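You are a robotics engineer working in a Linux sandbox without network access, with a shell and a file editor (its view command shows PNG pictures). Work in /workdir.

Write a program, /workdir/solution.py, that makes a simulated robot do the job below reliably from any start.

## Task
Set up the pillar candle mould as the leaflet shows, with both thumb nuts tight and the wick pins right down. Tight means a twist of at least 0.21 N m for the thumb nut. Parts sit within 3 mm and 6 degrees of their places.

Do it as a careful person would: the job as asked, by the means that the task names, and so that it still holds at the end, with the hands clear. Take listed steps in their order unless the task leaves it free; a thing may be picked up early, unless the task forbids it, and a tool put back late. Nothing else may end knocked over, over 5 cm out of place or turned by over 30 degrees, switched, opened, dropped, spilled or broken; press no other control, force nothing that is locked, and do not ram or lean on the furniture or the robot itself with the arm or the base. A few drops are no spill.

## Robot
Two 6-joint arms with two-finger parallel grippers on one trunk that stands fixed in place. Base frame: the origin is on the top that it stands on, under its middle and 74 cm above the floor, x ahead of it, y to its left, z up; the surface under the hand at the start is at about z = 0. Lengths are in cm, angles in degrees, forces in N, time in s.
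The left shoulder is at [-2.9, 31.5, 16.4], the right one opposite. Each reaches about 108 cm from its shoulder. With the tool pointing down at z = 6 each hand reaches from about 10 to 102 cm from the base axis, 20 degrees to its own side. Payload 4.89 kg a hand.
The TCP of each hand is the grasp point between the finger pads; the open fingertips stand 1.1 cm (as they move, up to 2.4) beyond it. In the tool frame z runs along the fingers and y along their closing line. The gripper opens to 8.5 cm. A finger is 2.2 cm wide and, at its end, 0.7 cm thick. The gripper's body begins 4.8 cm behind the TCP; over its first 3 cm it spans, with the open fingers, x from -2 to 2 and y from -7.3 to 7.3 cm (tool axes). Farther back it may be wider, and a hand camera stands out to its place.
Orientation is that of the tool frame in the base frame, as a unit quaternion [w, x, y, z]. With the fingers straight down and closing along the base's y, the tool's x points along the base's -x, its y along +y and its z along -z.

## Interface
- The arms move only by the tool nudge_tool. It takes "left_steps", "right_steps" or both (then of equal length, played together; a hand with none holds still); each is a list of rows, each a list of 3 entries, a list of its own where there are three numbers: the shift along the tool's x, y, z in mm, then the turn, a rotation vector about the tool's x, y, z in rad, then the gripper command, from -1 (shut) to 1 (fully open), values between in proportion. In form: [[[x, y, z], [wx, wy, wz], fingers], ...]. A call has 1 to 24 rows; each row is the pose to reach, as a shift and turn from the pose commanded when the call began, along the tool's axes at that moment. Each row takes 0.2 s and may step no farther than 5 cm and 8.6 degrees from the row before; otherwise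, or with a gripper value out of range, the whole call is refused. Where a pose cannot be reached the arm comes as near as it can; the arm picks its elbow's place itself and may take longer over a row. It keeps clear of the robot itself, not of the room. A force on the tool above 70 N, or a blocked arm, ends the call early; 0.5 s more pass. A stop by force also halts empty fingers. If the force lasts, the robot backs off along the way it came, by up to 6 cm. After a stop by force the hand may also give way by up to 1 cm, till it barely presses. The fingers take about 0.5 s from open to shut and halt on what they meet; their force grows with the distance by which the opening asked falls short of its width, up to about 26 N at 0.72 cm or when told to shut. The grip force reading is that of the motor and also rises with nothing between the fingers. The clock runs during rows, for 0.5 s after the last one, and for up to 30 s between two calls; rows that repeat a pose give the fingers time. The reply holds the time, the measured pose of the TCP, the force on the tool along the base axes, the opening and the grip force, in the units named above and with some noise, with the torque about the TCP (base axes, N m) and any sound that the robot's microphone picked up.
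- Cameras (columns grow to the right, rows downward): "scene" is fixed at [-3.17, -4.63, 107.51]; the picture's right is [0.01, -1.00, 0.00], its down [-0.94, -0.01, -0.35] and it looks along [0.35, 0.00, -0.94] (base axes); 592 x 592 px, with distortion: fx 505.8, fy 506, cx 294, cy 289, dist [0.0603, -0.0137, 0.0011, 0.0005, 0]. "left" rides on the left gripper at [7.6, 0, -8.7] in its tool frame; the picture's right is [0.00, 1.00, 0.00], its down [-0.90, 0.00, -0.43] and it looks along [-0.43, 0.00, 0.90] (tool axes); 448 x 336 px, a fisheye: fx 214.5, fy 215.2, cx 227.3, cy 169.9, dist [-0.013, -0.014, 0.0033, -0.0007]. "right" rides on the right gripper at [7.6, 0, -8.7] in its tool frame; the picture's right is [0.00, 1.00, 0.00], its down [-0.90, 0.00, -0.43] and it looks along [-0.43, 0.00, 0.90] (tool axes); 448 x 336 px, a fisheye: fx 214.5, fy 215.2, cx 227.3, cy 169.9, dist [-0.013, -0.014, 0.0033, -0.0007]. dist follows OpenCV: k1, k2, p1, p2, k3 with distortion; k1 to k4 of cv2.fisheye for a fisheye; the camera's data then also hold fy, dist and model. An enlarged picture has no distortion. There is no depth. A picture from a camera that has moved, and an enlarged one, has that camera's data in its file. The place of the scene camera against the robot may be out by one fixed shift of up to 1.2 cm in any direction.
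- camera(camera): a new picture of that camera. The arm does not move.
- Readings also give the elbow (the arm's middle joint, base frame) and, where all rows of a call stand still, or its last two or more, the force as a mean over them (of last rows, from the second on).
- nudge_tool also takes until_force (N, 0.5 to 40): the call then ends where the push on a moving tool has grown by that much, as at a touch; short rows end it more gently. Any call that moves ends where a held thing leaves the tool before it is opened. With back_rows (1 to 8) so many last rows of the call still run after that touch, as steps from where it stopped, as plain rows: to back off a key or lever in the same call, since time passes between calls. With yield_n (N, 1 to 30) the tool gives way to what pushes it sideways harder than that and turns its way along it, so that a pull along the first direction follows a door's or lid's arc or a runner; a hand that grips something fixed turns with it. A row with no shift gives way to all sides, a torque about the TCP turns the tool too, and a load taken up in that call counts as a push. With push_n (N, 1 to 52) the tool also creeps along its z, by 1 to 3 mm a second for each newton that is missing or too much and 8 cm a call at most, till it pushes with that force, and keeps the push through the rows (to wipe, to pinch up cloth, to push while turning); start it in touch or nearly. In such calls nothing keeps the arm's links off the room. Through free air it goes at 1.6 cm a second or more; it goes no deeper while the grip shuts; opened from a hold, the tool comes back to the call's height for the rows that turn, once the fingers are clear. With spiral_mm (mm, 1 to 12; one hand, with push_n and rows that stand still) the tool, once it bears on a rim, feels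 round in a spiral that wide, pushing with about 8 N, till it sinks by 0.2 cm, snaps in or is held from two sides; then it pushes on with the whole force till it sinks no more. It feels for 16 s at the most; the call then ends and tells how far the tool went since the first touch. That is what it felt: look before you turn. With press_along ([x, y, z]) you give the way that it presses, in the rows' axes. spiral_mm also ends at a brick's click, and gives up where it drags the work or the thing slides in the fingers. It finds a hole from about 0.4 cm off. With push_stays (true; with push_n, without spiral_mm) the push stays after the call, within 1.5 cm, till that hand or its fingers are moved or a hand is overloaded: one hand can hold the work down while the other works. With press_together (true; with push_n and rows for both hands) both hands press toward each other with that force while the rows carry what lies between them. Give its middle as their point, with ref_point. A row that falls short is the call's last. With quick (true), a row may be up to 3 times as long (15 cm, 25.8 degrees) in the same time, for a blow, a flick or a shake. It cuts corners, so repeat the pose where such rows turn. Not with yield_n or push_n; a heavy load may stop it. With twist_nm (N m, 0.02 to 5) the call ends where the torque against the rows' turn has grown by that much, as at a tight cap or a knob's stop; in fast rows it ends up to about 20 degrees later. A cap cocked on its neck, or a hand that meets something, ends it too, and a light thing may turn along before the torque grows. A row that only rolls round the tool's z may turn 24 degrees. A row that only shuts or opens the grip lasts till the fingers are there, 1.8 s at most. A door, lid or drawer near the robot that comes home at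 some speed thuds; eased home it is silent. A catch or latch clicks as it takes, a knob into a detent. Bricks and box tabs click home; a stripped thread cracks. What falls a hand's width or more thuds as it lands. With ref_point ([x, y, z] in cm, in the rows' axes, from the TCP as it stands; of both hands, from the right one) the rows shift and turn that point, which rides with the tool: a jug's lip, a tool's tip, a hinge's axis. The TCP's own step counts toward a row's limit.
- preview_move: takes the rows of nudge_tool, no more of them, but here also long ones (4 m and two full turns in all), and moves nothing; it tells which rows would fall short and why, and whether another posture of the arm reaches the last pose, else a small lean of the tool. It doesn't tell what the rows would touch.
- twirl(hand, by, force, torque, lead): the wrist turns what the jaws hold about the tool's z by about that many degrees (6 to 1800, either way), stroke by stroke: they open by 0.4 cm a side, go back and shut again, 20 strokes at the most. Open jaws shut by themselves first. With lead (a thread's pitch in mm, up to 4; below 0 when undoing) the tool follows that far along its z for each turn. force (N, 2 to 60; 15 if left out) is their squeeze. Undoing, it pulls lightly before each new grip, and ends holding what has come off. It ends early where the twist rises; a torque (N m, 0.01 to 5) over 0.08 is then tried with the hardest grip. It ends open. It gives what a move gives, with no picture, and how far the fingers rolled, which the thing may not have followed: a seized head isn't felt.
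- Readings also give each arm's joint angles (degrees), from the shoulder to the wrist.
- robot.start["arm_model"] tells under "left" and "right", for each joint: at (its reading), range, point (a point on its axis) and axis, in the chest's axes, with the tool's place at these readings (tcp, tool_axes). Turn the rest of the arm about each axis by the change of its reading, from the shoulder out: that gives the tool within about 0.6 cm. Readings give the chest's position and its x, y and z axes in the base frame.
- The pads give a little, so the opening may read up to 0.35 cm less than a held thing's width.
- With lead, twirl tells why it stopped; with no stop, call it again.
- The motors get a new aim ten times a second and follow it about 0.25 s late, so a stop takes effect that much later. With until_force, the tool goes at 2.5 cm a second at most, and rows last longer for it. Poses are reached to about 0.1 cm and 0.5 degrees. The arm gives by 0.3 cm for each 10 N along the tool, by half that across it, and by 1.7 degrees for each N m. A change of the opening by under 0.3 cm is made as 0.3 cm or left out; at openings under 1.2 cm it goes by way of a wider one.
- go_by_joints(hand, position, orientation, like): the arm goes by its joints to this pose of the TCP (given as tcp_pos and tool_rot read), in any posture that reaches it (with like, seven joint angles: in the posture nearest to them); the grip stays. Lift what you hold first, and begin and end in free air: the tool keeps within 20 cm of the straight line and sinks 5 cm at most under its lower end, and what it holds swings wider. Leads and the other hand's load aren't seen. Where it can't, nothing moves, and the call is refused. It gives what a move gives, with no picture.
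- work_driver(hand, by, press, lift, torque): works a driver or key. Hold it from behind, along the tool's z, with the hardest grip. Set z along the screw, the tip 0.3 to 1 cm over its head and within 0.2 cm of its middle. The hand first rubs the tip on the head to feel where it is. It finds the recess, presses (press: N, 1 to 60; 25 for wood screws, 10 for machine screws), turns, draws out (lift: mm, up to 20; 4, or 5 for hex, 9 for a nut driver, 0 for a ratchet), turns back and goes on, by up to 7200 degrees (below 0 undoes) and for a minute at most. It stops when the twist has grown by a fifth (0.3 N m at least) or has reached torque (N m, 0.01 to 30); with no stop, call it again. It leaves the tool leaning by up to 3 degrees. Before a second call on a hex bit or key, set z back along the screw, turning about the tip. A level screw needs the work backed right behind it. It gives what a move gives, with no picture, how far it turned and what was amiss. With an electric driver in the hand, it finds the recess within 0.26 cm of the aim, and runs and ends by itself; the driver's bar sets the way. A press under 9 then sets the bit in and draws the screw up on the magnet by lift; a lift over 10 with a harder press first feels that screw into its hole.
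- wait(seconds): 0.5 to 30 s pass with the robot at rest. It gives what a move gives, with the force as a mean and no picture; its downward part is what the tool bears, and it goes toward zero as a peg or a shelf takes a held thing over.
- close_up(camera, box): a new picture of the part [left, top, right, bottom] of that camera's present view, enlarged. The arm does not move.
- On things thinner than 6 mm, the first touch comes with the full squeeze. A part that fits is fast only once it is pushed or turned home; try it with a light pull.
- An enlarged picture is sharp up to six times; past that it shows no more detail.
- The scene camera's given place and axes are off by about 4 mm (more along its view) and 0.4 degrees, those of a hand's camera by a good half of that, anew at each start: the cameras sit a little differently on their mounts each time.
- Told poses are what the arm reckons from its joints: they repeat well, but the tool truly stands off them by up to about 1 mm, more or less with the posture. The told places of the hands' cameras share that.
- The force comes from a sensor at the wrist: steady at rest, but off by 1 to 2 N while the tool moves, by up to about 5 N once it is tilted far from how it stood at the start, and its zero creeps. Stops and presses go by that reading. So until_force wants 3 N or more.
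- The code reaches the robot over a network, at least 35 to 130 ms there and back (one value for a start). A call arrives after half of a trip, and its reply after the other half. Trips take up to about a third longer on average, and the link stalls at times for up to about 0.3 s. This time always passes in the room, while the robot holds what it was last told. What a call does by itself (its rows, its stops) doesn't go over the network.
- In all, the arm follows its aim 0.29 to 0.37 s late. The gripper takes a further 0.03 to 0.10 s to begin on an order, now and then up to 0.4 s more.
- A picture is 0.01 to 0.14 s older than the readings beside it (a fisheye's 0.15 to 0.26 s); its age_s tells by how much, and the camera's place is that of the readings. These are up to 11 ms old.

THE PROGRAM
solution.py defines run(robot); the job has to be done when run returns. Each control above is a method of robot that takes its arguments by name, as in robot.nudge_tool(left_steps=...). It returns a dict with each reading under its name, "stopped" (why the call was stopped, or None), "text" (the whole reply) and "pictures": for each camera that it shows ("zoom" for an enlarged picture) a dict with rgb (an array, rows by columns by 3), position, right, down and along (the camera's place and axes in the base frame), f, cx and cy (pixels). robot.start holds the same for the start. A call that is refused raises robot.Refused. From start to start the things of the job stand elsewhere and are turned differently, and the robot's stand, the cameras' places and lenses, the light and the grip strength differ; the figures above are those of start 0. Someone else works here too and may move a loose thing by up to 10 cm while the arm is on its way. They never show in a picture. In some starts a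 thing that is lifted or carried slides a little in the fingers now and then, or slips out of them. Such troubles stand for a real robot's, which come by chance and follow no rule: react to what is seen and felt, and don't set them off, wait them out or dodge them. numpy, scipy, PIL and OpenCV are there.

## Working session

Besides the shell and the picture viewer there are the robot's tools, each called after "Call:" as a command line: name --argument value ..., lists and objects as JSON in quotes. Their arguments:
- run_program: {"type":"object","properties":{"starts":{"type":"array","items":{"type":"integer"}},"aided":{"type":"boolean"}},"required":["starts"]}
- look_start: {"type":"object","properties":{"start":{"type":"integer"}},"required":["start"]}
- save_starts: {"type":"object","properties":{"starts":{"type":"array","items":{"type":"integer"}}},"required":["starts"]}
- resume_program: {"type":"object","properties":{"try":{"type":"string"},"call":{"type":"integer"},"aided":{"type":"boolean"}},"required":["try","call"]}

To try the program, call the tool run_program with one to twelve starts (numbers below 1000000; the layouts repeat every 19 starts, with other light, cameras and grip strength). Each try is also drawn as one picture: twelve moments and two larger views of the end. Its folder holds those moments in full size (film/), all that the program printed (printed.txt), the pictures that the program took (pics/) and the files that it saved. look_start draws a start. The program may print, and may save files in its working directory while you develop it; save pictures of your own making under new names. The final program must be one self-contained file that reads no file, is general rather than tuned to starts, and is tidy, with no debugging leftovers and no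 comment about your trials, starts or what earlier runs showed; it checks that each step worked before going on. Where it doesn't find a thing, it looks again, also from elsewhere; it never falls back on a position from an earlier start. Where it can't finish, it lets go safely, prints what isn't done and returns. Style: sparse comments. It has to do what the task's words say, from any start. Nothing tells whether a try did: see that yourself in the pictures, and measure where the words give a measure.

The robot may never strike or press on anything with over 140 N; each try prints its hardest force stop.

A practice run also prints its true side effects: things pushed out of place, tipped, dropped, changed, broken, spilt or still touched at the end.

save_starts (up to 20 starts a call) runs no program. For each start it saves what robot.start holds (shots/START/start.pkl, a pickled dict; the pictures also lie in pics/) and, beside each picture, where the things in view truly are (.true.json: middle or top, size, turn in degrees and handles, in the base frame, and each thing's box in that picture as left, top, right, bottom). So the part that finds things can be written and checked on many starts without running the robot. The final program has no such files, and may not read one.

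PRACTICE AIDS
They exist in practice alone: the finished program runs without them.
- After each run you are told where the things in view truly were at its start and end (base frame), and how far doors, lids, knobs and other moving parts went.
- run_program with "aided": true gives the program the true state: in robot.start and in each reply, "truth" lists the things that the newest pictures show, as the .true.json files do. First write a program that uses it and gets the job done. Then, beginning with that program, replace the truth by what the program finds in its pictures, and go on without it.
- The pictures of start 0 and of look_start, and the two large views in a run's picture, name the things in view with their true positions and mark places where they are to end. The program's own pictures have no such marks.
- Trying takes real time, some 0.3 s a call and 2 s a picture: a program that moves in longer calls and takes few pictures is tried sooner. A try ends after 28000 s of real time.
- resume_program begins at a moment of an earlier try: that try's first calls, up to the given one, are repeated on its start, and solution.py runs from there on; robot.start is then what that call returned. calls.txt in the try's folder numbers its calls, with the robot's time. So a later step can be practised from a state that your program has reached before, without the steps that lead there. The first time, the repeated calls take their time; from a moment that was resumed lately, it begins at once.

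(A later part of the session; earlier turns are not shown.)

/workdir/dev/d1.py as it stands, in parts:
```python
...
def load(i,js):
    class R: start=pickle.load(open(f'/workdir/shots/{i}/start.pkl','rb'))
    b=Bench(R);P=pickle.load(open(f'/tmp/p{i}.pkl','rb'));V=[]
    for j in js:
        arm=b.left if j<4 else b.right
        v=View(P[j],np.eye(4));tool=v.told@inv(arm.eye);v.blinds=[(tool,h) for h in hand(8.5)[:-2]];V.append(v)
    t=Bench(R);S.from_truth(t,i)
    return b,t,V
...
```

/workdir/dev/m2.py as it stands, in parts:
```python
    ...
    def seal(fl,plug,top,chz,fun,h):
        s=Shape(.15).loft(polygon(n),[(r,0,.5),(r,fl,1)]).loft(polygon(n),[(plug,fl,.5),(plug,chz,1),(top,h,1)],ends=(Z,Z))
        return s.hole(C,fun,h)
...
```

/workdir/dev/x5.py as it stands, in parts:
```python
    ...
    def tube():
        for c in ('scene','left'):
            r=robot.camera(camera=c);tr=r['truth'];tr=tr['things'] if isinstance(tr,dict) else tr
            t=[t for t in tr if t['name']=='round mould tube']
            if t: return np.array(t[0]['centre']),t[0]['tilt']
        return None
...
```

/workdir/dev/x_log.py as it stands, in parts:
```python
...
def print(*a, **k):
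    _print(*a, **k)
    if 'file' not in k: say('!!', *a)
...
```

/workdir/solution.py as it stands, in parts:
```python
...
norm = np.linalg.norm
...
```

View /workdir/runs/024_start1003/film.png

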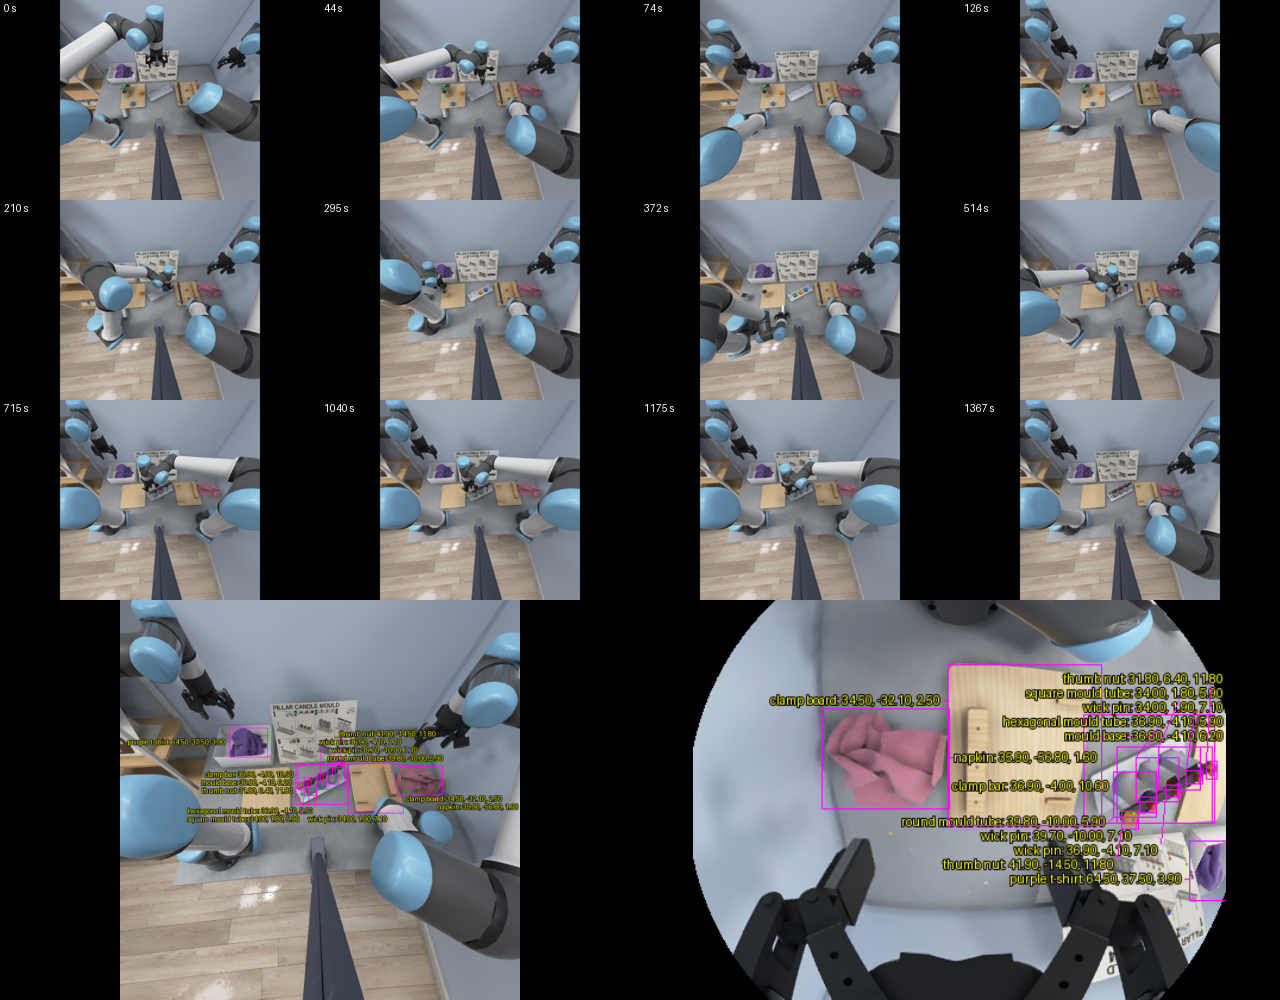

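Call:
run_program --starts '[1010,1011,1012,1013,1014,1015,1016,1017,1018]' --aided false

```text
start 1010: the program ran to its end; ended at 1209 s after 989 calls; force stops 0; side effects: none; picture: runs/025_start1010/film.png
truly, at the start (base frame, cm): mould base middle [25.0, -1.1, 6.2], turned -166.0 degrees; round seal middle [15.1, 24.5, 2.1], turned 80.0 degrees; round mould tube middle [22.1, 38.9, 5.7], turned -108.0 degrees; wick pin middle [26.5, -32.3, 7.2], turned -87.0 degrees; hexagonal seal middle [29.4, 31.2, 2.3], turned 162.0 degrees; hexagonal mould tube middle [31.6, 41.0, 5.7], turned -80.0 degrees; wick pin middle [32.5, -32.0, 7.2], turned -87.0 degrees; square seal middle [40.8, 23.3, 2.3], turned 85.0 degrees; square mould tube middle [38.0, 30.9, 5.7], turned 28.0 degrees; wick pin middle [38.5, -31.7, 7.2], turned -87.0 degrees; clamp bar middle [29.8, -16.6, 3.0], turned 3.0 degrees; thumb nut middle [23.2, -25.0, 2.2], turned 93.0 degrees; thumb nut middle [33.2, -24.5, 2.2], turned 93.0 degrees; napkin middle [30.8, -51.8, 1.6], its own corners [[28.5, -56.1, 0.1], [23.0, -50.7, 0.4], [26.9, -40.3, 2.9], [40.5, -58.1, 0.1]], 34% lying open; purple t-shirt middle [59.4, 42.5, 3.9], its own corners (two of the hem, then the upper outer ends) [[51.4, 43.0, 0.6], [59.0, 44.8, 0.5], [61.1, 32.7, 0.5], [53.4, 49.8, 0.7]], the middle of its top edge [68.6, 37.3, 0.5], 17% lying open; laundry basket middle [58.6, 41.5, 4.5], turned -90.0 degrees
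truly, at the end (base frame, cm): mould base middle [25.0, -1.3, 6.2], turned -166.0 degrees; round seal middle [31.4, 0.3, 2.1], turned 12.0 degrees; round mould tube middle [31.4, 0.4, 5.9], turned -112.0 degrees; wick pin middle [18.6, -2.8, 7.1], turned 12.0 degrees; hexagonal seal middle [25.0, -1.3, 2.1], turned 74.0 degrees; hexagonal mould tube middle [25.0, -1.3, 5.9], turned -166.0 degrees; wick pin middle [25.0, -1.3, 7.1], turned -32.0 degrees; square seal middle [18.6, -2.9, 2.1], turned -166.0 degrees; square mould tube middle [18.6, -2.9, 5.9], turned 14.0 degrees; wick pin middle [31.5, 0.3, 7.1], turned -47.0 degrees; clamp bar middle [25.1, -1.2, 10.6], turned 14.0 degrees; thumb nut middle [36.2, 1.6, 11.8], turned 134.0 degrees; thumb nut middle [13.7, -4.1, 11.8], turned 168.0 degrees; napkin middle [30.8, -51.8, 1.6], its own corners [[28.5, -56.1, 0.1], [23.0, -50.7, 0.4], [26.9, -40.3, 2.9], [40.5, -58.1, 0.1]], 34% lying open; purple t-shirt middle [59.4, 42.5, 3.9], its own corners (two of the hem, then the upper outer ends) [[51.4, 43.0, 0.6], [59.0, 44.8, 0.5], [61.1, 32.7, 0.5], [53.4, 49.8, 0.7]], the middle of its top edge [68.6, 37.3, 0.5], 17% lying open; laundry basket middle [58.6, 41.5, 4.5], turned -90.0 degrees
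The mould is set up.

start 1011: the program ran to its end; ended at 1293 s after 981 calls; force stops 0; side effects: none; picture: runs/025_start1011/film.png
truly, at the start (base frame, cm): mould base middle [35.1, -3.5, 6.2], turned -140.0 degrees; round seal middle [17.4, 26.3, 0.9], turned -31.0 degrees; round mould tube middle [18.7, 36.7, 4.3], turned -57.0 degrees; wick pin middle [30.5, -39.0, 7.2], turned -91.0 degrees; hexagonal seal middle [33.1, 20.7, 2.3], turned 83.0 degrees; hexagonal mould tube middle [35.8, 31.5, 5.7], turned -90.0 degrees; wick pin middle [36.5, -39.1, 7.2], turned -91.0 degrees; square seal middle [40.9, 17.1, 2.3], turned -148.0 degrees; square mould tube middle [44.1, 27.5, 5.7], turned 104.0 degrees; wick pin middle [42.5, -39.2, 7.2], turned -91.0 degrees; clamp bar middle [34.9, -23.6, 3.0], turned -1.0 degrees; thumb nut middle [27.8, -31.5, 2.2], turned 89.0 degrees; thumb nut middle [37.8, -31.7, 2.2], turned 89.0 degrees; mould leaflet middle [61.6, -8.1, 13.3], turned -91.0 degrees; napkin middle [35.9, -56.8, 1.6], its own corners [[33.5, -61.1, 0.1], [28.0, -55.7, 0.4], [31.9, -45.3, 2.9], [45.5, -63.1, 0.1]], 34% lying open; clamp board middle [34.8, -31.6, 2.5], turned -91.0 degrees
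truly, at the end (base frame, cm): mould base middle [35.0, -3.6, 6.2], turned -140.0 degrees; round seal middle [40.1, 0.7, 2.1], turned -170.0 degrees; round mould tube middle [40.1, 0.6, 5.9], turned -81.0 degrees; wick pin middle [40.0, 0.7, 7.1], turned -21.0 degrees; hexagonal seal middle [35.0, -3.6, 2.1], turned 101.0 degrees; hexagonal mould tube middle [35.0, -3.6, 5.9], turned -139.0 degrees; wick pin middle [29.9, -7.9, 7.1], turned -35.0 degrees; square seal middle [30.0, -7.8, 2.1], turned -50.0 degrees; square mould tube middle [30.1, -7.8, 5.9], turned -50.0 degrees; wick pin middle [35.0, -3.6, 7.1], turned -34.0 degrees; clamp bar middle [35.0, -3.6, 10.6], turned 40.0 degrees; thumb nut middle [26.2, -11.1, 11.8], turned 112.0 degrees; thumb nut middle [43.9, 3.9, 11.8], turned 71.0 degrees; clamp board middle [34.8, -31.6, 2.5], turned -91.0 degrees; purple t-shirt middle [64.5, 37.5, 3.9], its own corners (two of the hem, then the upper outer ends) [[56.4, 38.0, 0.6], [64.0, 39.8, 0.5], [66.1, 27.7, 0.5], [58.4, 44.8, 0.7]], the middle of its top edge [73.6, 32.3, 0.5], 17% lying open; napkin middle [35.9, -56.8, 1.6], its own corners [[33.5, -61.1, 0.1], [28.0, -55.7, 0.4], [31.9, -45.3, 2.9], [45.5, -63.1, 0.1]], 34% lying open
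The mould is set up.

start 1012: the program ran to its end; ended at 1298 s after 1037 calls; force stops 0; side effects: none; picture: runs/025_start1012/film.png
truly, at the start (base frame, cm): mould base middle [28.4, 0.1, 6.2], turned -85.0 degrees; round seal middle [16.0, 26.0, 2.0], turned -154.0 degrees; round mould tube middle [18.8, 40.3, 5.7], turned -141.0 degrees; wick pin middle [26.7, -35.0, 7.2], turned -90.0 degrees; hexagonal seal middle [38.2, 27.7, 2.3], turned -34.0 degrees; hexagonal mould tube middle [34.1, 36.1, 5.7], turned -11.0 degrees; wick pin middle [32.7, -35.0, 7.2], turned -90.0 degrees; square seal middle [39.5, 16.8, 1.8], turned -24.0 degrees; square mould tube middle [41.8, 49.8, 2.2], turned -142.0 degrees; wick pin middle [38.7, -35.0, 7.2], turned -90.0 degrees; clamp bar middle [30.8, -19.5, 3.0], turned 0.0 degrees; thumb nut middle [23.8, -27.5, 2.2], turned 90.0 degrees; thumb nut middle [33.8, -27.5, 2.2], turned 90.0 degrees; mould leaflet middle [56.9, -6.1, 13.3], turned -89.0 degrees; clamp board middle [30.8, -27.5, 2.5], turned -90.0 degrees; napkin middle [30.8, -51.8, 1.6], its own corners [[28.4, -56.1, 0.1], [23.0, -50.8, 0.4], [26.8, -40.6, 2.8], [40.5, -58.1, 0.1]], 34% lying open
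truly, at the end (base frame, cm): mould base middle [28.2, 0.1, 6.2], turned -85.0 degrees; round seal middle [27.6, 6.6, 2.1], turned -154.0 degrees; round mould tube middle [27.6, 6.6, 5.9], turned 160.0 degrees; wick pin middle [28.2, 0.1, 7.1], turned -2.0 degrees; hexagonal seal middle [28.2, 0.1, 2.1], turned -25.0 degrees; hexagonal mould tube middle [28.2, 0.1, 5.9], turned -25.0 degrees; wick pin middle [27.6, 6.7, 7.1], turned -19.0 degrees; square seal middle [28.7, -6.5, 2.1], turned 95.0 degrees; square mould tube middle [28.7, -6.5, 5.9], turned 5.0 degrees; wick pin middle [28.7, -6.5, 7.1], turned -40.0 degrees; clamp bar middle [28.2, 0.1, 10.6], turned 95.0 degrees; thumb nut middle [29.1, -11.5, 11.8], turned 79.0 degrees; thumb nut middle [27.2, 11.6, 11.8], turned 154.0 degrees; napkin middle [30.8, -51.8, 1.6], its own corners [[28.4, -56.1, 0.1], [23.0, -50.8, 0.4], [26.8, -40.6, 2.8], [40.5, -58.1, 0.1]], 34% lying open; purple t-shirt middle [59.5, 42.5, 3.9], its own corners (two of the hem, then the upper outer ends) [[51.4, 43.0, 0.6], [59.0, 44.8, 0.5], [61.1, 32.7, 0.5], [53.4, 49.8, 0.7]], the middle of its top edge [68.6, 37.2, 0.5], 17% lying open; clamp board middle [30.8, -27.5, 2.5], turned -90.0 degrees
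The mould is set up.

start 1013: the program ran to its end; ended at 1456 s after 1048 calls; force stops 0; side effects: none; picture: runs/025_start1013/film.png
truly, at the start (base frame, cm): mould base middle [34.5, 16.6, 6.2], turned -13.0 degrees; round mould tube middle [18.1, 46.1, 4.3], turned 12.0 degrees; wick pin middle [30.5, -22.3, 7.2], turned -84.0 degrees; hexagonal seal middle [32.5, 53.8, 1.8], turned -2.0 degrees; hexagonal mould tube middle [36.6, 43.6, 5.7], turned 8.0 degrees; wick pin middle [36.4, -21.7, 7.2], turned -84.0 degrees; square seal middle [32.0, 30.1, 2.3], turned -120.0 degrees; square mould tube middle [46.9, 28.8, 5.7], turned -176.0 degrees; wick pin middle [42.4, -21.0, 7.2], turned -84.0 degrees; clamp bar middle [32.8, -6.5, 3.0], turned 6.0 degrees; thumb nut middle [26.8, -15.3, 2.2], turned 96.0 degrees; thumb nut middle [36.7, -14.1, 2.2], turned 96.0 degrees; purple t-shirt middle [64.5, 52.5, 3.9], its own corners (two of the hem, then the upper outer ends) [[56.4, 53.0, 0.6], [64.0, 54.8, 0.5], [66.1, 42.7, 0.5], [58.4, 59.8, 0.7]], the middle of its top edge [73.6, 47.2, 0.5], 17% lying open; laundry basket middle [63.6, 51.5, 4.5], turned -90.0 degrees; tube board middle [35.8, 40.5, 0.7], turned -90.0 degrees; napkin middle [35.8, -41.8, 1.6], its own corners [[33.4, -46.1, 0.1], [28.0, -40.8, 0.4], [31.9, -30.3, 2.9], [45.5, -48.1, 0.1]], 34% lying open
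truly, at the end (base frame, cm): mould base middle [34.4, 16.4, 6.2], turned -13.0 degrees; round mould tube middle [28.0, 17.9, 5.9], turned 16.0 degrees; wick pin middle [28.0, 17.9, 7.1], turned -70.0 degrees; hexagonal seal middle [34.4, 16.4, 2.1], turned -73.0 degrees; hexagonal mould tube middle [34.4, 16.4, 5.9], turned -13.0 degrees; wick pin middle [34.5, 16.4, 7.1], turned -11.0 degrees; square seal middle [40.8, 14.9, 2.1], turned 167.0 degrees; square mould tube middle [40.8, 14.9, 5.9], turned 167.0 degrees; wick pin middle [40.9, 14.9, 7.1], turned 24.0 degrees; clamp bar middle [34.5, 16.4, 10.6], turned -13.0 degrees; thumb nut middle [45.7, 13.8, 11.8], turned 130.0 degrees; thumb nut middle [23.1, 19.0, 11.8], turned -129.0 degrees; napkin middle [35.8, -41.8, 1.6], its own corners [[33.4, -46.1, 0.1], [28.0, -40.8, 0.4], [31.9, -30.3, 2.9], [45.5, -48.1, 0.1]], 34% lying open; clamp board middle [33.7, -14.5, 2.5], turned -84.0 degrees; tube board middle [35.8, 40.5, 0.7], turned -90.0 degrees; mould leaflet middle [62.3, 9.1, 13.3], turned -90.0 degrees
The mould is set up.

start 1014: the program ran to its end; ended at 1437 s after 1136 calls; force stops 0; side effects: none; picture: runs/025_start1014/film.png
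truly, at the start (base frame, cm): mould base middle [25.1, -0.9, 6.2], turned 151.0 degrees; round seal middle [20.3, 34.0, 2.3], turned 48.0 degrees; round mould tube middle [23.5, 48.4, 2.5], turned -179.0 degrees; wick pin middle [26.7, -34.9, 7.2], turned -90.0 degrees; hexagonal seal middle [29.1, 26.7, 2.3], turned 14.0 degrees; hexagonal mould tube middle [29.0, 34.6, 5.7], turned -4.0 degrees; wick pin middle [32.7, -34.9, 7.2], turned -90.0 degrees; square seal middle [42.9, 34.4, 2.3], turned -173.0 degrees; square mould tube middle [31.2, 11.5, 2.2], turned -167.0 degrees; wick pin middle [38.7, -34.9, 7.2], turned -90.0 degrees; clamp bar middle [30.8, -19.5, 3.0], turned 0.0 degrees; thumb nut middle [23.8, -27.5, 2.2], turned 90.0 degrees; thumb nut middle [33.8, -27.5, 2.2], turned 90.0 degrees; napkin middle [30.8, -51.8, 1.6], its own corners [[28.5, -56.1, 0.1], [23.0, -50.7, 0.4], [26.8, -40.6, 2.8], [40.5, -58.1, 0.1]], 34% lying open; purple t-shirt middle [59.4, 42.5, 3.9], its own corners (two of the hem, then the upper outer ends) [[51.4, 43.0, 0.6], [59.0, 44.8, 0.5], [61.1, 32.7, 0.5], [53.4, 49.8, 0.7]], the middle of its top edge [68.6, 37.3, 0.5], 17% lying open; laundry basket middle [58.6, 41.5, 4.5], turned -90.0 degrees
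truly, at the end (base frame, cm): mould base middle [25.0, -1.2, 6.2], turned 151.0 degrees; round seal middle [30.7, -4.4, 2.1], turned -153.0 degrees; round mould tube middle [30.7, -4.4, 5.9], turned 119.0 degrees; wick pin middle [24.9, -1.2, 7.1], turned 20.0 degrees; hexagonal seal middle [25.0, -1.2, 2.1], turned 31.0 degrees; hexagonal mould tube middle [25.0, -1.2, 5.9], turned -89.0 degrees; wick pin middle [30.7, -4.3, 7.1], turned -37.0 degrees; square seal middle [19.2, 2.0, 2.1], turned 151.0 degrees; square mould tube middle [19.2, 2.0, 5.9], turned -119.0 degrees; wick pin middle [19.2, 2.0, 7.1], turned -1.0 degrees; clamp bar middle [25.0, -1.1, 10.6], turned -29.0 degrees; thumb nut middle [35.1, -6.8, 11.8], turned 30.0 degrees; thumb nut middle [14.8, 4.4, 11.8], turned -161.0 degrees; napkin middle [30.8, -51.8, 1.6], its own corners [[28.5, -56.1, 0.1], [23.0, -50.7, 0.4], [26.8, -40.6, 2.8], [40.5, -58.1, 0.1]], 34% lying open; purple t-shirt middle [59.4, 42.5, 3.9], its own corners (two of the hem, then the upper outer ends) [[51.4, 43.0, 0.6], [59.0, 44.8, 0.5], [61.1, 32.7, 0.5], [53.4, 49.8, 0.7]], the middle of its top edge [68.6, 37.3, 0.5], 17% lying open; laundry basket middle [58.6, 41.5, 4.5], turned -90.0 degrees
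placing the square tube: the square tube has shifted in the fingers
The mould is set up.

start 1015: the program ran to its end; ended at 1276 s after 969 calls; force stops 0; side effects: none; picture: runs/025_start1015/film.png
truly, at the start (base frame, cm): mould base middle [26.1, -7.4, 6.2], turned 165.0 degrees; round seal middle [27.3, 11.9, 2.3], turned -149.0 degrees; round mould tube middle [13.6, 26.6, 4.3], turned 29.0 degrees; wick pin middle [26.7, -44.9, 7.2], turned -90.0 degrees; hexagonal seal middle [24.5, 33.5, 1.9], turned 167.0 degrees; hexagonal mould tube middle [29.5, 23.5, 5.7], turned -24.0 degrees; wick pin middle [32.7, -44.9, 7.2], turned -90.0 degrees; square seal middle [38.1, 9.7, 2.3], turned -112.0 degrees; square mould tube middle [35.8, 31.9, 5.7], turned -33.0 degrees; wick pin middle [38.7, -44.9, 7.2], turned -90.0 degrees; clamp bar middle [30.8, -29.5, 3.0], turned 0.0 degrees; thumb nut middle [23.8, -37.5, 2.2], turned 90.0 degrees; thumb nut middle [33.8, -37.5, 2.2], turned 90.0 degrees; mould leaflet middle [57.5, -7.9, 13.3], turned -90.0 degrees; napkin middle [30.9, -61.8, 1.6], its own corners [[28.5, -66.1, 0.1], [23.0, -60.7, 0.4], [26.8, -50.6, 2.8], [40.5, -68.1, 0.1]], 34% lying open; tube board middle [30.8, 20.5, 0.7], turned -90.0 degrees
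truly, at the end (base frame, cm): mould base middle [26.1, -7.5, 6.2], turned 166.0 degrees; round seal middle [32.6, -9.2, 2.1], turned -172.0 degrees; round mould tube middle [32.6, -9.1, 5.9], turned -35.0 degrees; wick pin middle [19.7, -5.9, 7.1], turned -28.0 degrees; hexagonal seal middle [26.2, -7.6, 2.1], turned 166.0 degrees; hexagonal mould tube middle [26.1, -7.6, 5.9], turned -74.0 degrees; wick pin middle [26.1, -7.5, 7.1], turned -7.0 degrees; square seal middle [19.7, -6.0, 2.1], turned -104.0 degrees; square mould tube middle [19.7, -6.0, 5.9], turned -14.0 degrees; wick pin middle [32.5, -9.1, 7.1], turned -36.0 degrees; clamp bar middle [26.1, -7.5, 10.6], turned -14.0 degrees; thumb nut middle [37.4, -10.4, 11.8], turned 1.0 degrees; thumb nut middle [14.9, -4.7, 11.8], turned 133.0 degrees; clamp board middle [30.8, -37.5, 2.5], turned -90.0 degrees; purple t-shirt middle [59.5, 32.5, 3.9], its own corners (two of the hem, then the upper outer ends) [[51.4, 33.0, 0.6], [59.0, 34.8, 0.5], [61.1, 22.7, 0.5], [53.4, 39.8, 0.7]], the middle of its top edge [68.6, 27.3, 0.5], 17% lying open; laundry basket middle [58.6, 31.5, 4.5], turned -90.0 degrees
The mould is set up.

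start 1016: the program ran to its end; ended at 1260 s after 994 calls; force stops 0; side effects: none; picture: runs/025_start1016/film.png
truly, at the start (base frame, cm): mould base middle [24.6, 0.0, 6.2], turned -143.0 degrees; round seal middle [18.0, 32.1, 2.3], turned 109.0 degrees; round mould tube middle [19.0, 37.3, 5.7], turned 80.0 degrees; wick pin middle [26.7, -34.9, 7.2], turned -90.0 degrees; hexagonal seal middle [31.2, 27.5, 2.3], turned -138.0 degrees; hexagonal mould tube middle [30.8, 36.5, 5.7], turned -90.0 degrees; wick pin middle [32.7, -34.9, 7.2], turned -90.0 degrees; square seal middle [39.8, 20.9, 2.3], turned -13.0 degrees; square mould tube middle [37.6, 42.0, 5.7], turned -107.0 degrees; wick pin middle [38.7, -34.9, 7.2], turned -90.0 degrees; clamp bar middle [30.8, -19.5, 3.0], turned 0.0 degrees; thumb nut middle [21.3, -30.2, 2.2], turned -46.0 degrees; thumb nut middle [33.8, -27.5, 2.2], turned 90.0 degrees; mould leaflet middle [56.9, -3.7, 13.3], turned -92.0 degrees; napkin middle [30.8, -51.8, 1.6], its own corners [[28.5, -56.1, 0.1], [23.0, -50.7, 0.4], [26.8, -40.6, 2.8], [40.5, -58.1, 0.1]], 34% lying open; clamp board middle [30.8, -27.5, 2.5], turned -90.0 degrees
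truly, at the end (base frame, cm): mould base middle [24.6, -0.1, 6.2], turned -143.0 degrees; round seal middle [29.8, 3.8, 2.1], turned 86.0 degrees; round mould tube middle [29.9, 3.8, 5.9], turned 113.0 degrees; wick pin middle [24.6, -0.1, 7.1], turned 20.0 degrees; hexagonal seal middle [24.6, -0.1, 2.1], turned 157.0 degrees; hexagonal mould tube middle [24.6, -0.1, 5.9], turned -143.0 degrees; wick pin middle [29.9, 3.8, 7.1], turned -26.0 degrees; square seal middle [19.3, -4.1, 2.1], turned 37.0 degrees; square mould tube middle [19.3, -4.1, 5.9], turned 127.0 degrees; wick pin middle [19.3, -4.1, 7.1], turned -26.0 degrees; clamp bar middle [24.6, -0.1, 10.6], turned 37.0 degrees; thumb nut middle [15.3, -7.1, 11.8], turned -106.0 degrees; thumb nut middle [33.8, 6.9, 11.8], turned 130.0 degrees; napkin middle [30.8, -51.8, 1.6], its own corners [[28.5, -56.1, 0.1], [23.0, -50.7, 0.4], [26.8, -40.6, 2.8], [40.5, -58.1, 0.1]], 34% lying open; purple t-shirt middle [59.4, 42.5, 3.9], its own corners (two of the hem, then the upper outer ends) [[51.4, 43.0, 0.6], [59.0, 44.8, 0.5], [61.1, 32.7, 0.5], [53.4, 49.8, 0.7]], the middle of its top edge [68.6, 37.3, 0.5], 17% lying open; laundry basket middle [58.6, 41.5, 4.5], turned -90.0 degrees
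The mould is set up.

start 1017: the program ran to its end; ended at 1328 s after 1109 calls; force stops 0; side effects: none; picture: runs/025_start1017/film.png
truly, at the start (base frame, cm): mould base middle [30.3, 2.8, 6.2], turned -159.0 degrees; round seal middle [18.3, 34.5, 2.3], turned -170.0 degrees; round mould tube middle [14.4, 23.7, 4.3], turned 57.0 degrees; wick pin middle [25.6, -28.3, 7.2], turned -93.0 degrees; hexagonal seal middle [35.2, 22.9, 2.1], turned 172.0 degrees; hexagonal mould tube middle [38.6, 36.0, 5.7], turned -97.0 degrees; wick pin middle [31.6, -28.7, 7.2], turned -93.0 degrees; square seal middle [42.1, 29.5, 2.3], turned -94.0 degrees; square mould tube middle [32.8, 54.8, 2.2], turned 166.0 degrees; wick pin middle [37.6, -29.0, 7.2], turned -93.0 degrees; clamp bar middle [30.5, -13.1, 3.0], turned -3.0 degrees; thumb nut middle [23.1, -20.7, 2.2], turned 87.0 degrees; thumb nut middle [33.1, -21.3, 2.2], turned 87.0 degrees; napkin middle [30.8, -46.8, 1.6], its own corners [[28.5, -51.1, 0.1], [23.0, -45.7, 0.4], [26.9, -35.3, 2.9], [40.5, -53.1, 0.1]], 34% lying open; clamp board middle [30.1, -21.1, 2.5], turned -93.0 degrees; mould leaflet middle [56.9, 3.6, 13.3], turned -88.0 degrees
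truly, at the end (base frame, cm): mould base middle [30.3, 2.6, 6.2], turned -158.0 degrees; round seal middle [36.4, 5.0, 2.1], turned 150.0 degrees; round mould tube middle [36.5, 5.0, 5.9], turned 48.0 degrees; wick pin middle [30.3, 2.6, 7.1], turned -25.0 degrees; hexagonal seal middle [30.3, 2.6, 2.1], turned -159.0 degrees; hexagonal mould tube middle [30.3, 2.6, 5.9], turned -159.0 degrees; wick pin middle [36.4, 5.1, 7.1], turned -52.0 degrees; square seal middle [24.2, 0.1, 2.1], turned -158.0 degrees; square mould tube middle [24.1, 0.2, 5.9], turned 112.0 degrees; wick pin middle [24.1, 0.2, 7.1], turned -43.0 degrees; clamp bar middle [30.3, 2.6, 10.6], turned 21.0 degrees; thumb nut middle [19.5, -1.6, 11.8], turned 69.0 degrees; thumb nut middle [41.1, 6.9, 11.8], turned 140.0 degrees; napkin middle [30.8, -46.8, 1.6], its own corners [[28.5, -51.1, 0.1], [23.0, -45.7, 0.4], [26.9, -35.3, 2.9], [40.5, -53.1, 0.1]], 34% lying open; purple t-shirt middle [59.4, 47.5, 3.9], its own corners (two of the hem, then the upper outer ends) [[51.4, 48.0, 0.6], [59.0, 49.8, 0.5], [61.1, 37.7, 0.5], [53.4, 54.8, 0.7]], the middle of its top edge [68.6, 42.3, 0.5], 17% lying open; laundry basket middle [58.6, 46.5, 4.5], turned -90.0 degrees
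placing the square tube: the square tube isn't where it was
The mould is set up.

start 1018: the program ran to its end; ended at 1333 s after 1024 calls; force stops 0; side effects: none; picture: runs/025_start1018/film.png
truly, at the start (base frame, cm): mould base middle [32.2, -2.3, 6.2], turned -96.0 degrees; round seal middle [22.1, 18.8, 2.3], turned -84.0 degrees; round mould tube middle [18.1, 30.7, 4.3], turned 15.0 degrees; wick pin middle [31.7, -39.9, 7.2], turned -90.0 degrees; hexagonal seal middle [34.7, 17.4, 2.3], turned -62.0 degrees; hexagonal mould tube middle [36.2, 25.4, 5.7], turned 63.0 degrees; wick pin middle [37.7, -39.9, 7.2], turned -90.0 degrees; square seal middle [42.0, 12.7, 2.0], turned 83.0 degrees; square mould tube middle [46.8, 26.9, 5.7], turned -126.0 degrees; wick pin middle [43.7, -39.9, 7.2], turned -90.0 degrees; clamp bar middle [35.8, -24.5, 3.0], turned 0.0 degrees; thumb nut middle [27.3, -33.3, 2.2], turned 123.0 degrees; thumb nut middle [38.8, -32.5, 2.2], turned 90.0 degrees; napkin middle [35.9, -56.8, 1.6], its own corners [[33.5, -61.1, 0.1], [28.0, -55.7, 0.4], [31.8, -45.6, 2.8], [45.5, -63.1, 0.1]], 34% lying open; clamp board middle [35.8, -32.5, 2.5], turned -90.0 degrees; mould leaflet middle [62.0, -7.7, 13.3], turned -91.0 degrees
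truly, at the end (base frame, cm): mould base middle [32.0, -2.5, 6.2], turned -97.0 degrees; round seal middle [32.8, 4.0, 2.1], turned -111.0 degrees; round mould tube middle [32.8, 4.0, 5.9], turned -76.0 degrees; wick pin middle [32.8, 4.0, 7.1], turned -15.0 degrees; hexagonal seal middle [32.0, -2.5, 2.1], turned -37.0 degrees; hexagonal mould tube middle [32.0, -2.5, 5.9], turned 23.0 degrees; wick pin middle [31.2, -9.1, 7.1], turned -43.0 degrees; square seal middle [31.2, -9.1, 2.1], turned 83.0 degrees; square mould tube middle [31.2, -9.1, 5.9], turned 173.0 degrees; wick pin middle [32.0, -2.5, 7.1], turned -31.0 degrees; clamp bar middle [32.0, -2.5, 10.6], turned 83.0 degrees; thumb nut middle [33.4, 9.0, 11.8], turned 22.0 degrees; thumb nut middle [30.6, -14.0, 11.8], turned 148.0 degrees; clamp board middle [35.8, -32.5, 2.5], turned -90.0 degrees; purple t-shirt middle [64.5, 37.5, 3.9], its own corners (two of the hem, then the upper outer ends) [[56.4, 38.0, 0.6], [64.0, 39.8, 0.5], [66.1, 27.7, 0.5], [58.4, 44.8, 0.7]], the middle of its top edge [73.6, 32.3, 0.5], 17% lying open; napkin middle [35.9, -56.8, 1.6], its own corners [[33.5, -61.1, 0.1], [28.0, -55.7, 0.4], [31.8, -45.6, 2.8], [45.5, -63.1, 0.1]], 34% lying open
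placing the thumb nut: the thumb nut isn't where it was
The mould is set up.
```

```bash
cd /workdir; cat > /tmp/meas.py <<'E'
import numpy as np
# base x,y,yaw | round seal, round tube | hex seal(+yaw), hex tube(+yaw) | square seal(+yaw), square tube(+yaw) | bar(+yaw) | nuts | pins
D={
1000:((35.3,1.3,154),[(41.2,-1.6),(41.2,-1.6)],[(35.3,1.3,34),(35.3,1.3,-146)],[(29.4,4.2,-27),(29.4,4.2,-117)],(35.3,1.3,-26),[(24.9,6.4),(45.7,-3.8)],[(41.2,-1.6),(35.3,1.4),(29.4,4.3)]),
1001:((33.7,-1.2,9),[(27.2,-2.2),(27.2,-2.2)],[(33.7,-1.2,-111),(33.7,-1.2,-51)],[(40.1,-.2,99),(40.1,-.2,-171)],(33.7,-1.1,8),[(45.1,.6),(22.2,-2.9)],[(27.1,-2.1),(40.2,-.1),(33.6,-1.1)]),
1002:((31,-4.4,-167),[(37.5,-2.9),(37.5,-2.9)],[(31,-4.4,-107),(31,-4.5,133)],[(24.5,-5.9,103),(24.5,-5.9,-167)],(30.9,-4.4,13),[(42.3,-1.8),(19.7,-7)],[(37.4,-2.9),(31,-4.4),(24.5,-5.9)]),
1003:((36.8,-4.1,116),[(39.7,-10),(39.8,-10)],[(36.8,-4.1,-4),(36.9,-4.1,176)],[(34,1.8,-64),(34,1.8,-64)],(36.9,-4,116),[(31.8,6.4),(41.9,-14.5)],[(39.7,-10),(34,1.9),(36.9,-4.1)]),
1004:((25.2,1.7,3),[(18.7,1.3),(18.6,1.3)],[(25.2,1.6,4),(25.3,1.7,-56)],[(31.8,2,93),(31.8,2.1,93)],(25.3,1.7,3),[(36.8,2.4),(13.6,1)],[(25.2,1.7),(18.7,1.3),(31.9,2)]),
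1005:((29.2,-3.9,-170),[(35.6,-2.7),(35.6,-2.7)],[(29.1,-3.9,10),(29.1,-3.9,-170)],[(22.7,-5.1,10),(22.7,-5.1,-170)],(29.1,-3.9,10),[(17.7,-5.9),(40.6,-1.8)],[(29.2,-3.9),(22.6,-5),(35.6,-2.7)]),
1006:((34.2,4,-176),[(40.9,4.5),(40.9,4.4)],[(34.2,4,-56),(34.2,4,124)],[(27.7,3.5,-86),(27.6,3.5,-86)],(34.2,4,4),[(22.7,3.2),(45.8,4.8)],[(40.8,4.5),(27.6,3.5),(34.2,4)]),
1007:((32.8,-1.3,141),[(37.9,-5.5),(37.9,-5.5)],[(32.8,-1.4,20),(32.8,-1.3,80)],[(27.8,2.8,-129),(27.7,2.9,141)],(32.8,-1.3,-39),[(23.8,6),(41.8,-8.7)],[(37.9,-5.5),(32.8,-1.3),(27.7,2.9)]),
1008:((29,-.1,-139),[(34,4.2),(34,4.2)],[(29,-.1,160),(28.9,-.1,-79)],[(24,-4.4,-50),(24,-4.4,130)],(29,0,41),[(20.2,-7.7),(37.8,7.5)],[(29,-.1),(33.9,4.2),(24,-4.3)]),
1009:((31.9,-9.3,59),[(28.6,-15),(28.6,-15)],[(32,-9.3,-61),(32,-9.3,-61)],[(35.3,-3.6,60),(35.3,-3.6,-30)],(31.9,-9.2,59),[(26,-19.3),(37.8,.7)],[(35.3,-3.5),(31.9,-9.3),(28.5,-14.9)]),
1010:((25,-1.3,-166),[(31.4,.3),(31.4,.4)],[(25,-1.3,74),(25,-1.3,-166)],[(18.6,-2.9,-166),(18.6,-2.9,14)],(25.1,-1.2,14),[(36.2,1.6),(13.7,-4.1)],[(18.6,-2.8),(25,-1.3),(31.5,.3)]),
1011:((35,-3.6,-140),[(40.1,.7),(40.1,.6)],[(35,-3.6,101),(35,-3.6,-139)],[(30,-7.8,-50),(30.1,-7.8,-50)],(35,-3.6,40),[(26.2,-11.1),(43.9,3.9)],[(40,.7),(29.9,-7.9),(35,-3.6)]),
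1012:((28.2,.1,-85),[(27.6,6.6),(27.6,6.6)],[(28.2,.1,-25),(28.2,.1,-25)],[(28.7,-6.5,95),(28.7,-6.5,5)],(28.2,.1,95),[(29.1,-11.5),(27.2,11.6)],[(28.2,.1),(27.6,6.7),(28.7,-6.5)]),
1013:((34.4,16.4,-13),[(28,17.9)],[(34.4,16.4,-73),(34.4,16.4,-13)],[(40.8,14.9,167),(40.8,14.9,167)],(34.5,16.4,-13),[(45.7,13.8),(23.1,19)],[(28,17.9),(34.5,16.4),(40.9,14.9)]),
1014:((25,-1.2,151),[(30.7,-4.4),(30.7,-4.4)],[(25,-1.2,31),(25,-1.2,-89)],[(19.2,2,151),(19.2,2,-119)],(25,-1.1,-29),[(35.1,-6.8),(14.8,4.4)],[(24.9,-1.2),(30.7,-4.3),(19.2,2)]),
1015:((26.1,-7.5,166),[(32.6,-9.2),(32.6,-9.1)],[(26.2,-7.6,166),(26.1,-7.6,-74)],[(19.7,-6,-104),(19.7,-6,-14)],(26.1,-7.5,-14),[(37.4,-10.4),(14.9,-4.7)],[(19.7,-5.9),(26.1,-7.5),(32.5,-9.1)]),
1016:((24.6,-.1,-143),[(29.8,3.8),(29.9,3.8)],[(24.6,-.1,157),(24.6,-.1,-143)],[(19.3,-4.1,37),(19.3,-4.1,127)],(24.6,-.1,37),[(15.3,-7.1),(33.8,6.9)],[(24.6,-.1),(29.9,3.8),(19.3,-4.1)]),
1017:((30.3,2.6,-158),[(36.4,5),(36.5,5)],[(30.3,2.6,-159),(30.3,2.6,-159)],[(24.2,.1,-158),(24.1,.2,112)],(30.3,2.6,21),[(19.5,-1.6),(41.1,6.9)],[(30.3,2.6),(36.4,5.1),(24.1,.2)]),
1018:((32,-2.5,-97),[(32.8,4),(32.8,4)],[(32,-2.5,-37),(32,-2.5,23)],[(31.2,-9.1,83),(31.2,-9.1,173)],(32,-2.5,83),[(33.4,9),(30.6,-14)],[(32.8,4),(31.2,-9.1),(32,-2.5)]),
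}
for s,(b,r,h,q,bar,n,p) in D.items():
    a=np.radians(b[2]+180); u=np.array([np.cos(a),np.sin(a)]); c=np.array(b[:2])
    off=lambda t,xs:min(np.linalg.norm(np.array(t[:2])-c-x*u) for x in xs)
    d=[off(t,[6.6]) for t in r]+[off(t,[0]) for t in h+[bar]]+[off(t,[-6.6]) for t in q]+[off(t,[11.6,-11.6]) for t in n]+[off(t,[6.6,0,-6.6]) for t in p]
    w=lambda t,m:abs((t[2]-b[2]+m/2)%m-m/2)
    print(s,f"{max(d)*10:.1f} mm",max([w(t,60) for t in h]+[w(t,90) for t in q]+[w(bar,180)]),'deg')
E
python3 /tmp/meas.py; ls runs/025_start1013/film; ls runs/025_start1013/pics | wc -l; for d in runs/025_*; do echo "$d twirls=$(grep -c twirl $d/calls.txt)"; done; md5sum solution.py runs/025_start1018/solution.py
```

```text
1000 1.1 mm 1.0 deg
1001 1.6 mm 1.0 deg
1002 1.0 mm 0.0 deg
1003 1.4 mm 0.0 deg
1004 1.2 mm 1.0 deg
1005 1.1 mm 0.0 deg
1006 1.3 mm 0.0 deg
1007 1.4 mm 1.0 deg
1008 1.3 mm 1.0 deg
1009 1.4 mm 1.0 deg
1010 1.4 mm 0.0 deg
1011 1.6 mm 1.0 deg
1012 1.2 mm 0.0 deg
1013 1.0 mm 0.0 deg
1014 1.2 mm 0.0 deg
1015 1.4 mm 0.0 deg
1016 1.0 mm 0.0 deg
1017 1.5 mm 1.0 deg
1018 0.5 mm 0.0 deg
00_0s.png
01_55s.png
02_88s.png
03_148s.png
04_236s.png
05_327s.png
06_406s.png
07_562s.png
08_824s.png
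09_1166s.png
10_1300s.png
11_1456s.png
1028
runs/025_start1010 twirls=8
runs/025_start1011 twirls=8
runs/025_start1012 twirls=8
runs/025_start1013 twirls=8
runs/025_start1014 twirls=8
runs/025_start1015 twirls=8
runs/025_start1016 twirls=8
runs/025_start1017 twirls=8
runs/025_start1018 twirls=8
f7429bbdcf90e686644075bd5c9c1fd3  solution.py
f7429bbdcf90e686644075bd5c9c1fd3  runs/025_start1018/solution.py
```

View /workdir/runs/025_start1013/film.png

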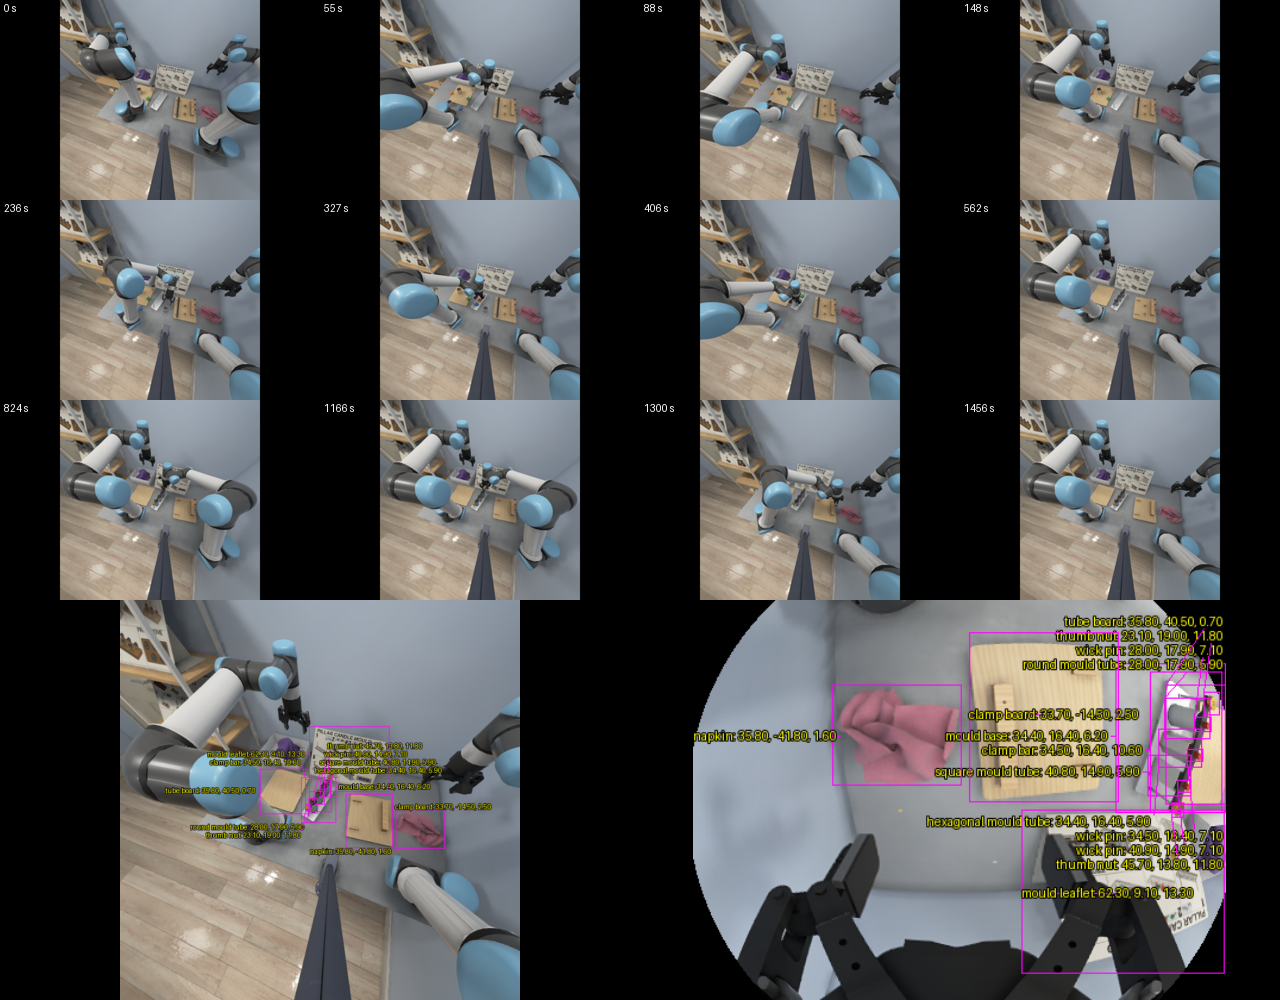

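```bash
cd /workdir/runs/025_start1013; ls pics | head -4; ls pics | tail -2; python3 - <<'E'
import glob,json,numpy as np
from PIL import Image,ImageDraw
P=np.array([28.0,17.9,2.5]); hits=[]
for f in sorted(glob.glob('pics/*.json'),key=lambda s:int(s.split('/')[1].split('_')[0])):
    j=json.load(open(f))
    if 'zoom' not in f or 'position' not in j: continue
    d=P-np.array(j['position']); z=d@j['along']
    if z<=0: continue
    u,v=j['cx']+j['f']*(d@j['right'])/z, j['cy']+j['f']*(d@j['down'])/z
    w,h=Image.open(f[:-5]+'.png').size
    if .15*w<u<.85*w and .15*h<v<.85*h and np.linalg.norm(d)<32: hits.append(f[:-5]+'.png')
print(len(hits))
pick=[hits[int(k)] for k in np.linspace(0,len(hits)-1,15)]
M=Image.new('RGB',(5*250,3*250))
for i,f in enumerate(pick):
    im=Image.open(f).convert('RGB').resize((250,250)); ImageDraw.Draw(im).text((3,3),f[5:-4],fill=(255,255,0)); M.paste(im,(i%5*250,i//5*250))
M.save('/tmp/seal1013.png')
E
```

```text
000_left.json
000_left.png
000_right.json
000_right.png
998_zoom.json
998_zoom.png
85
```

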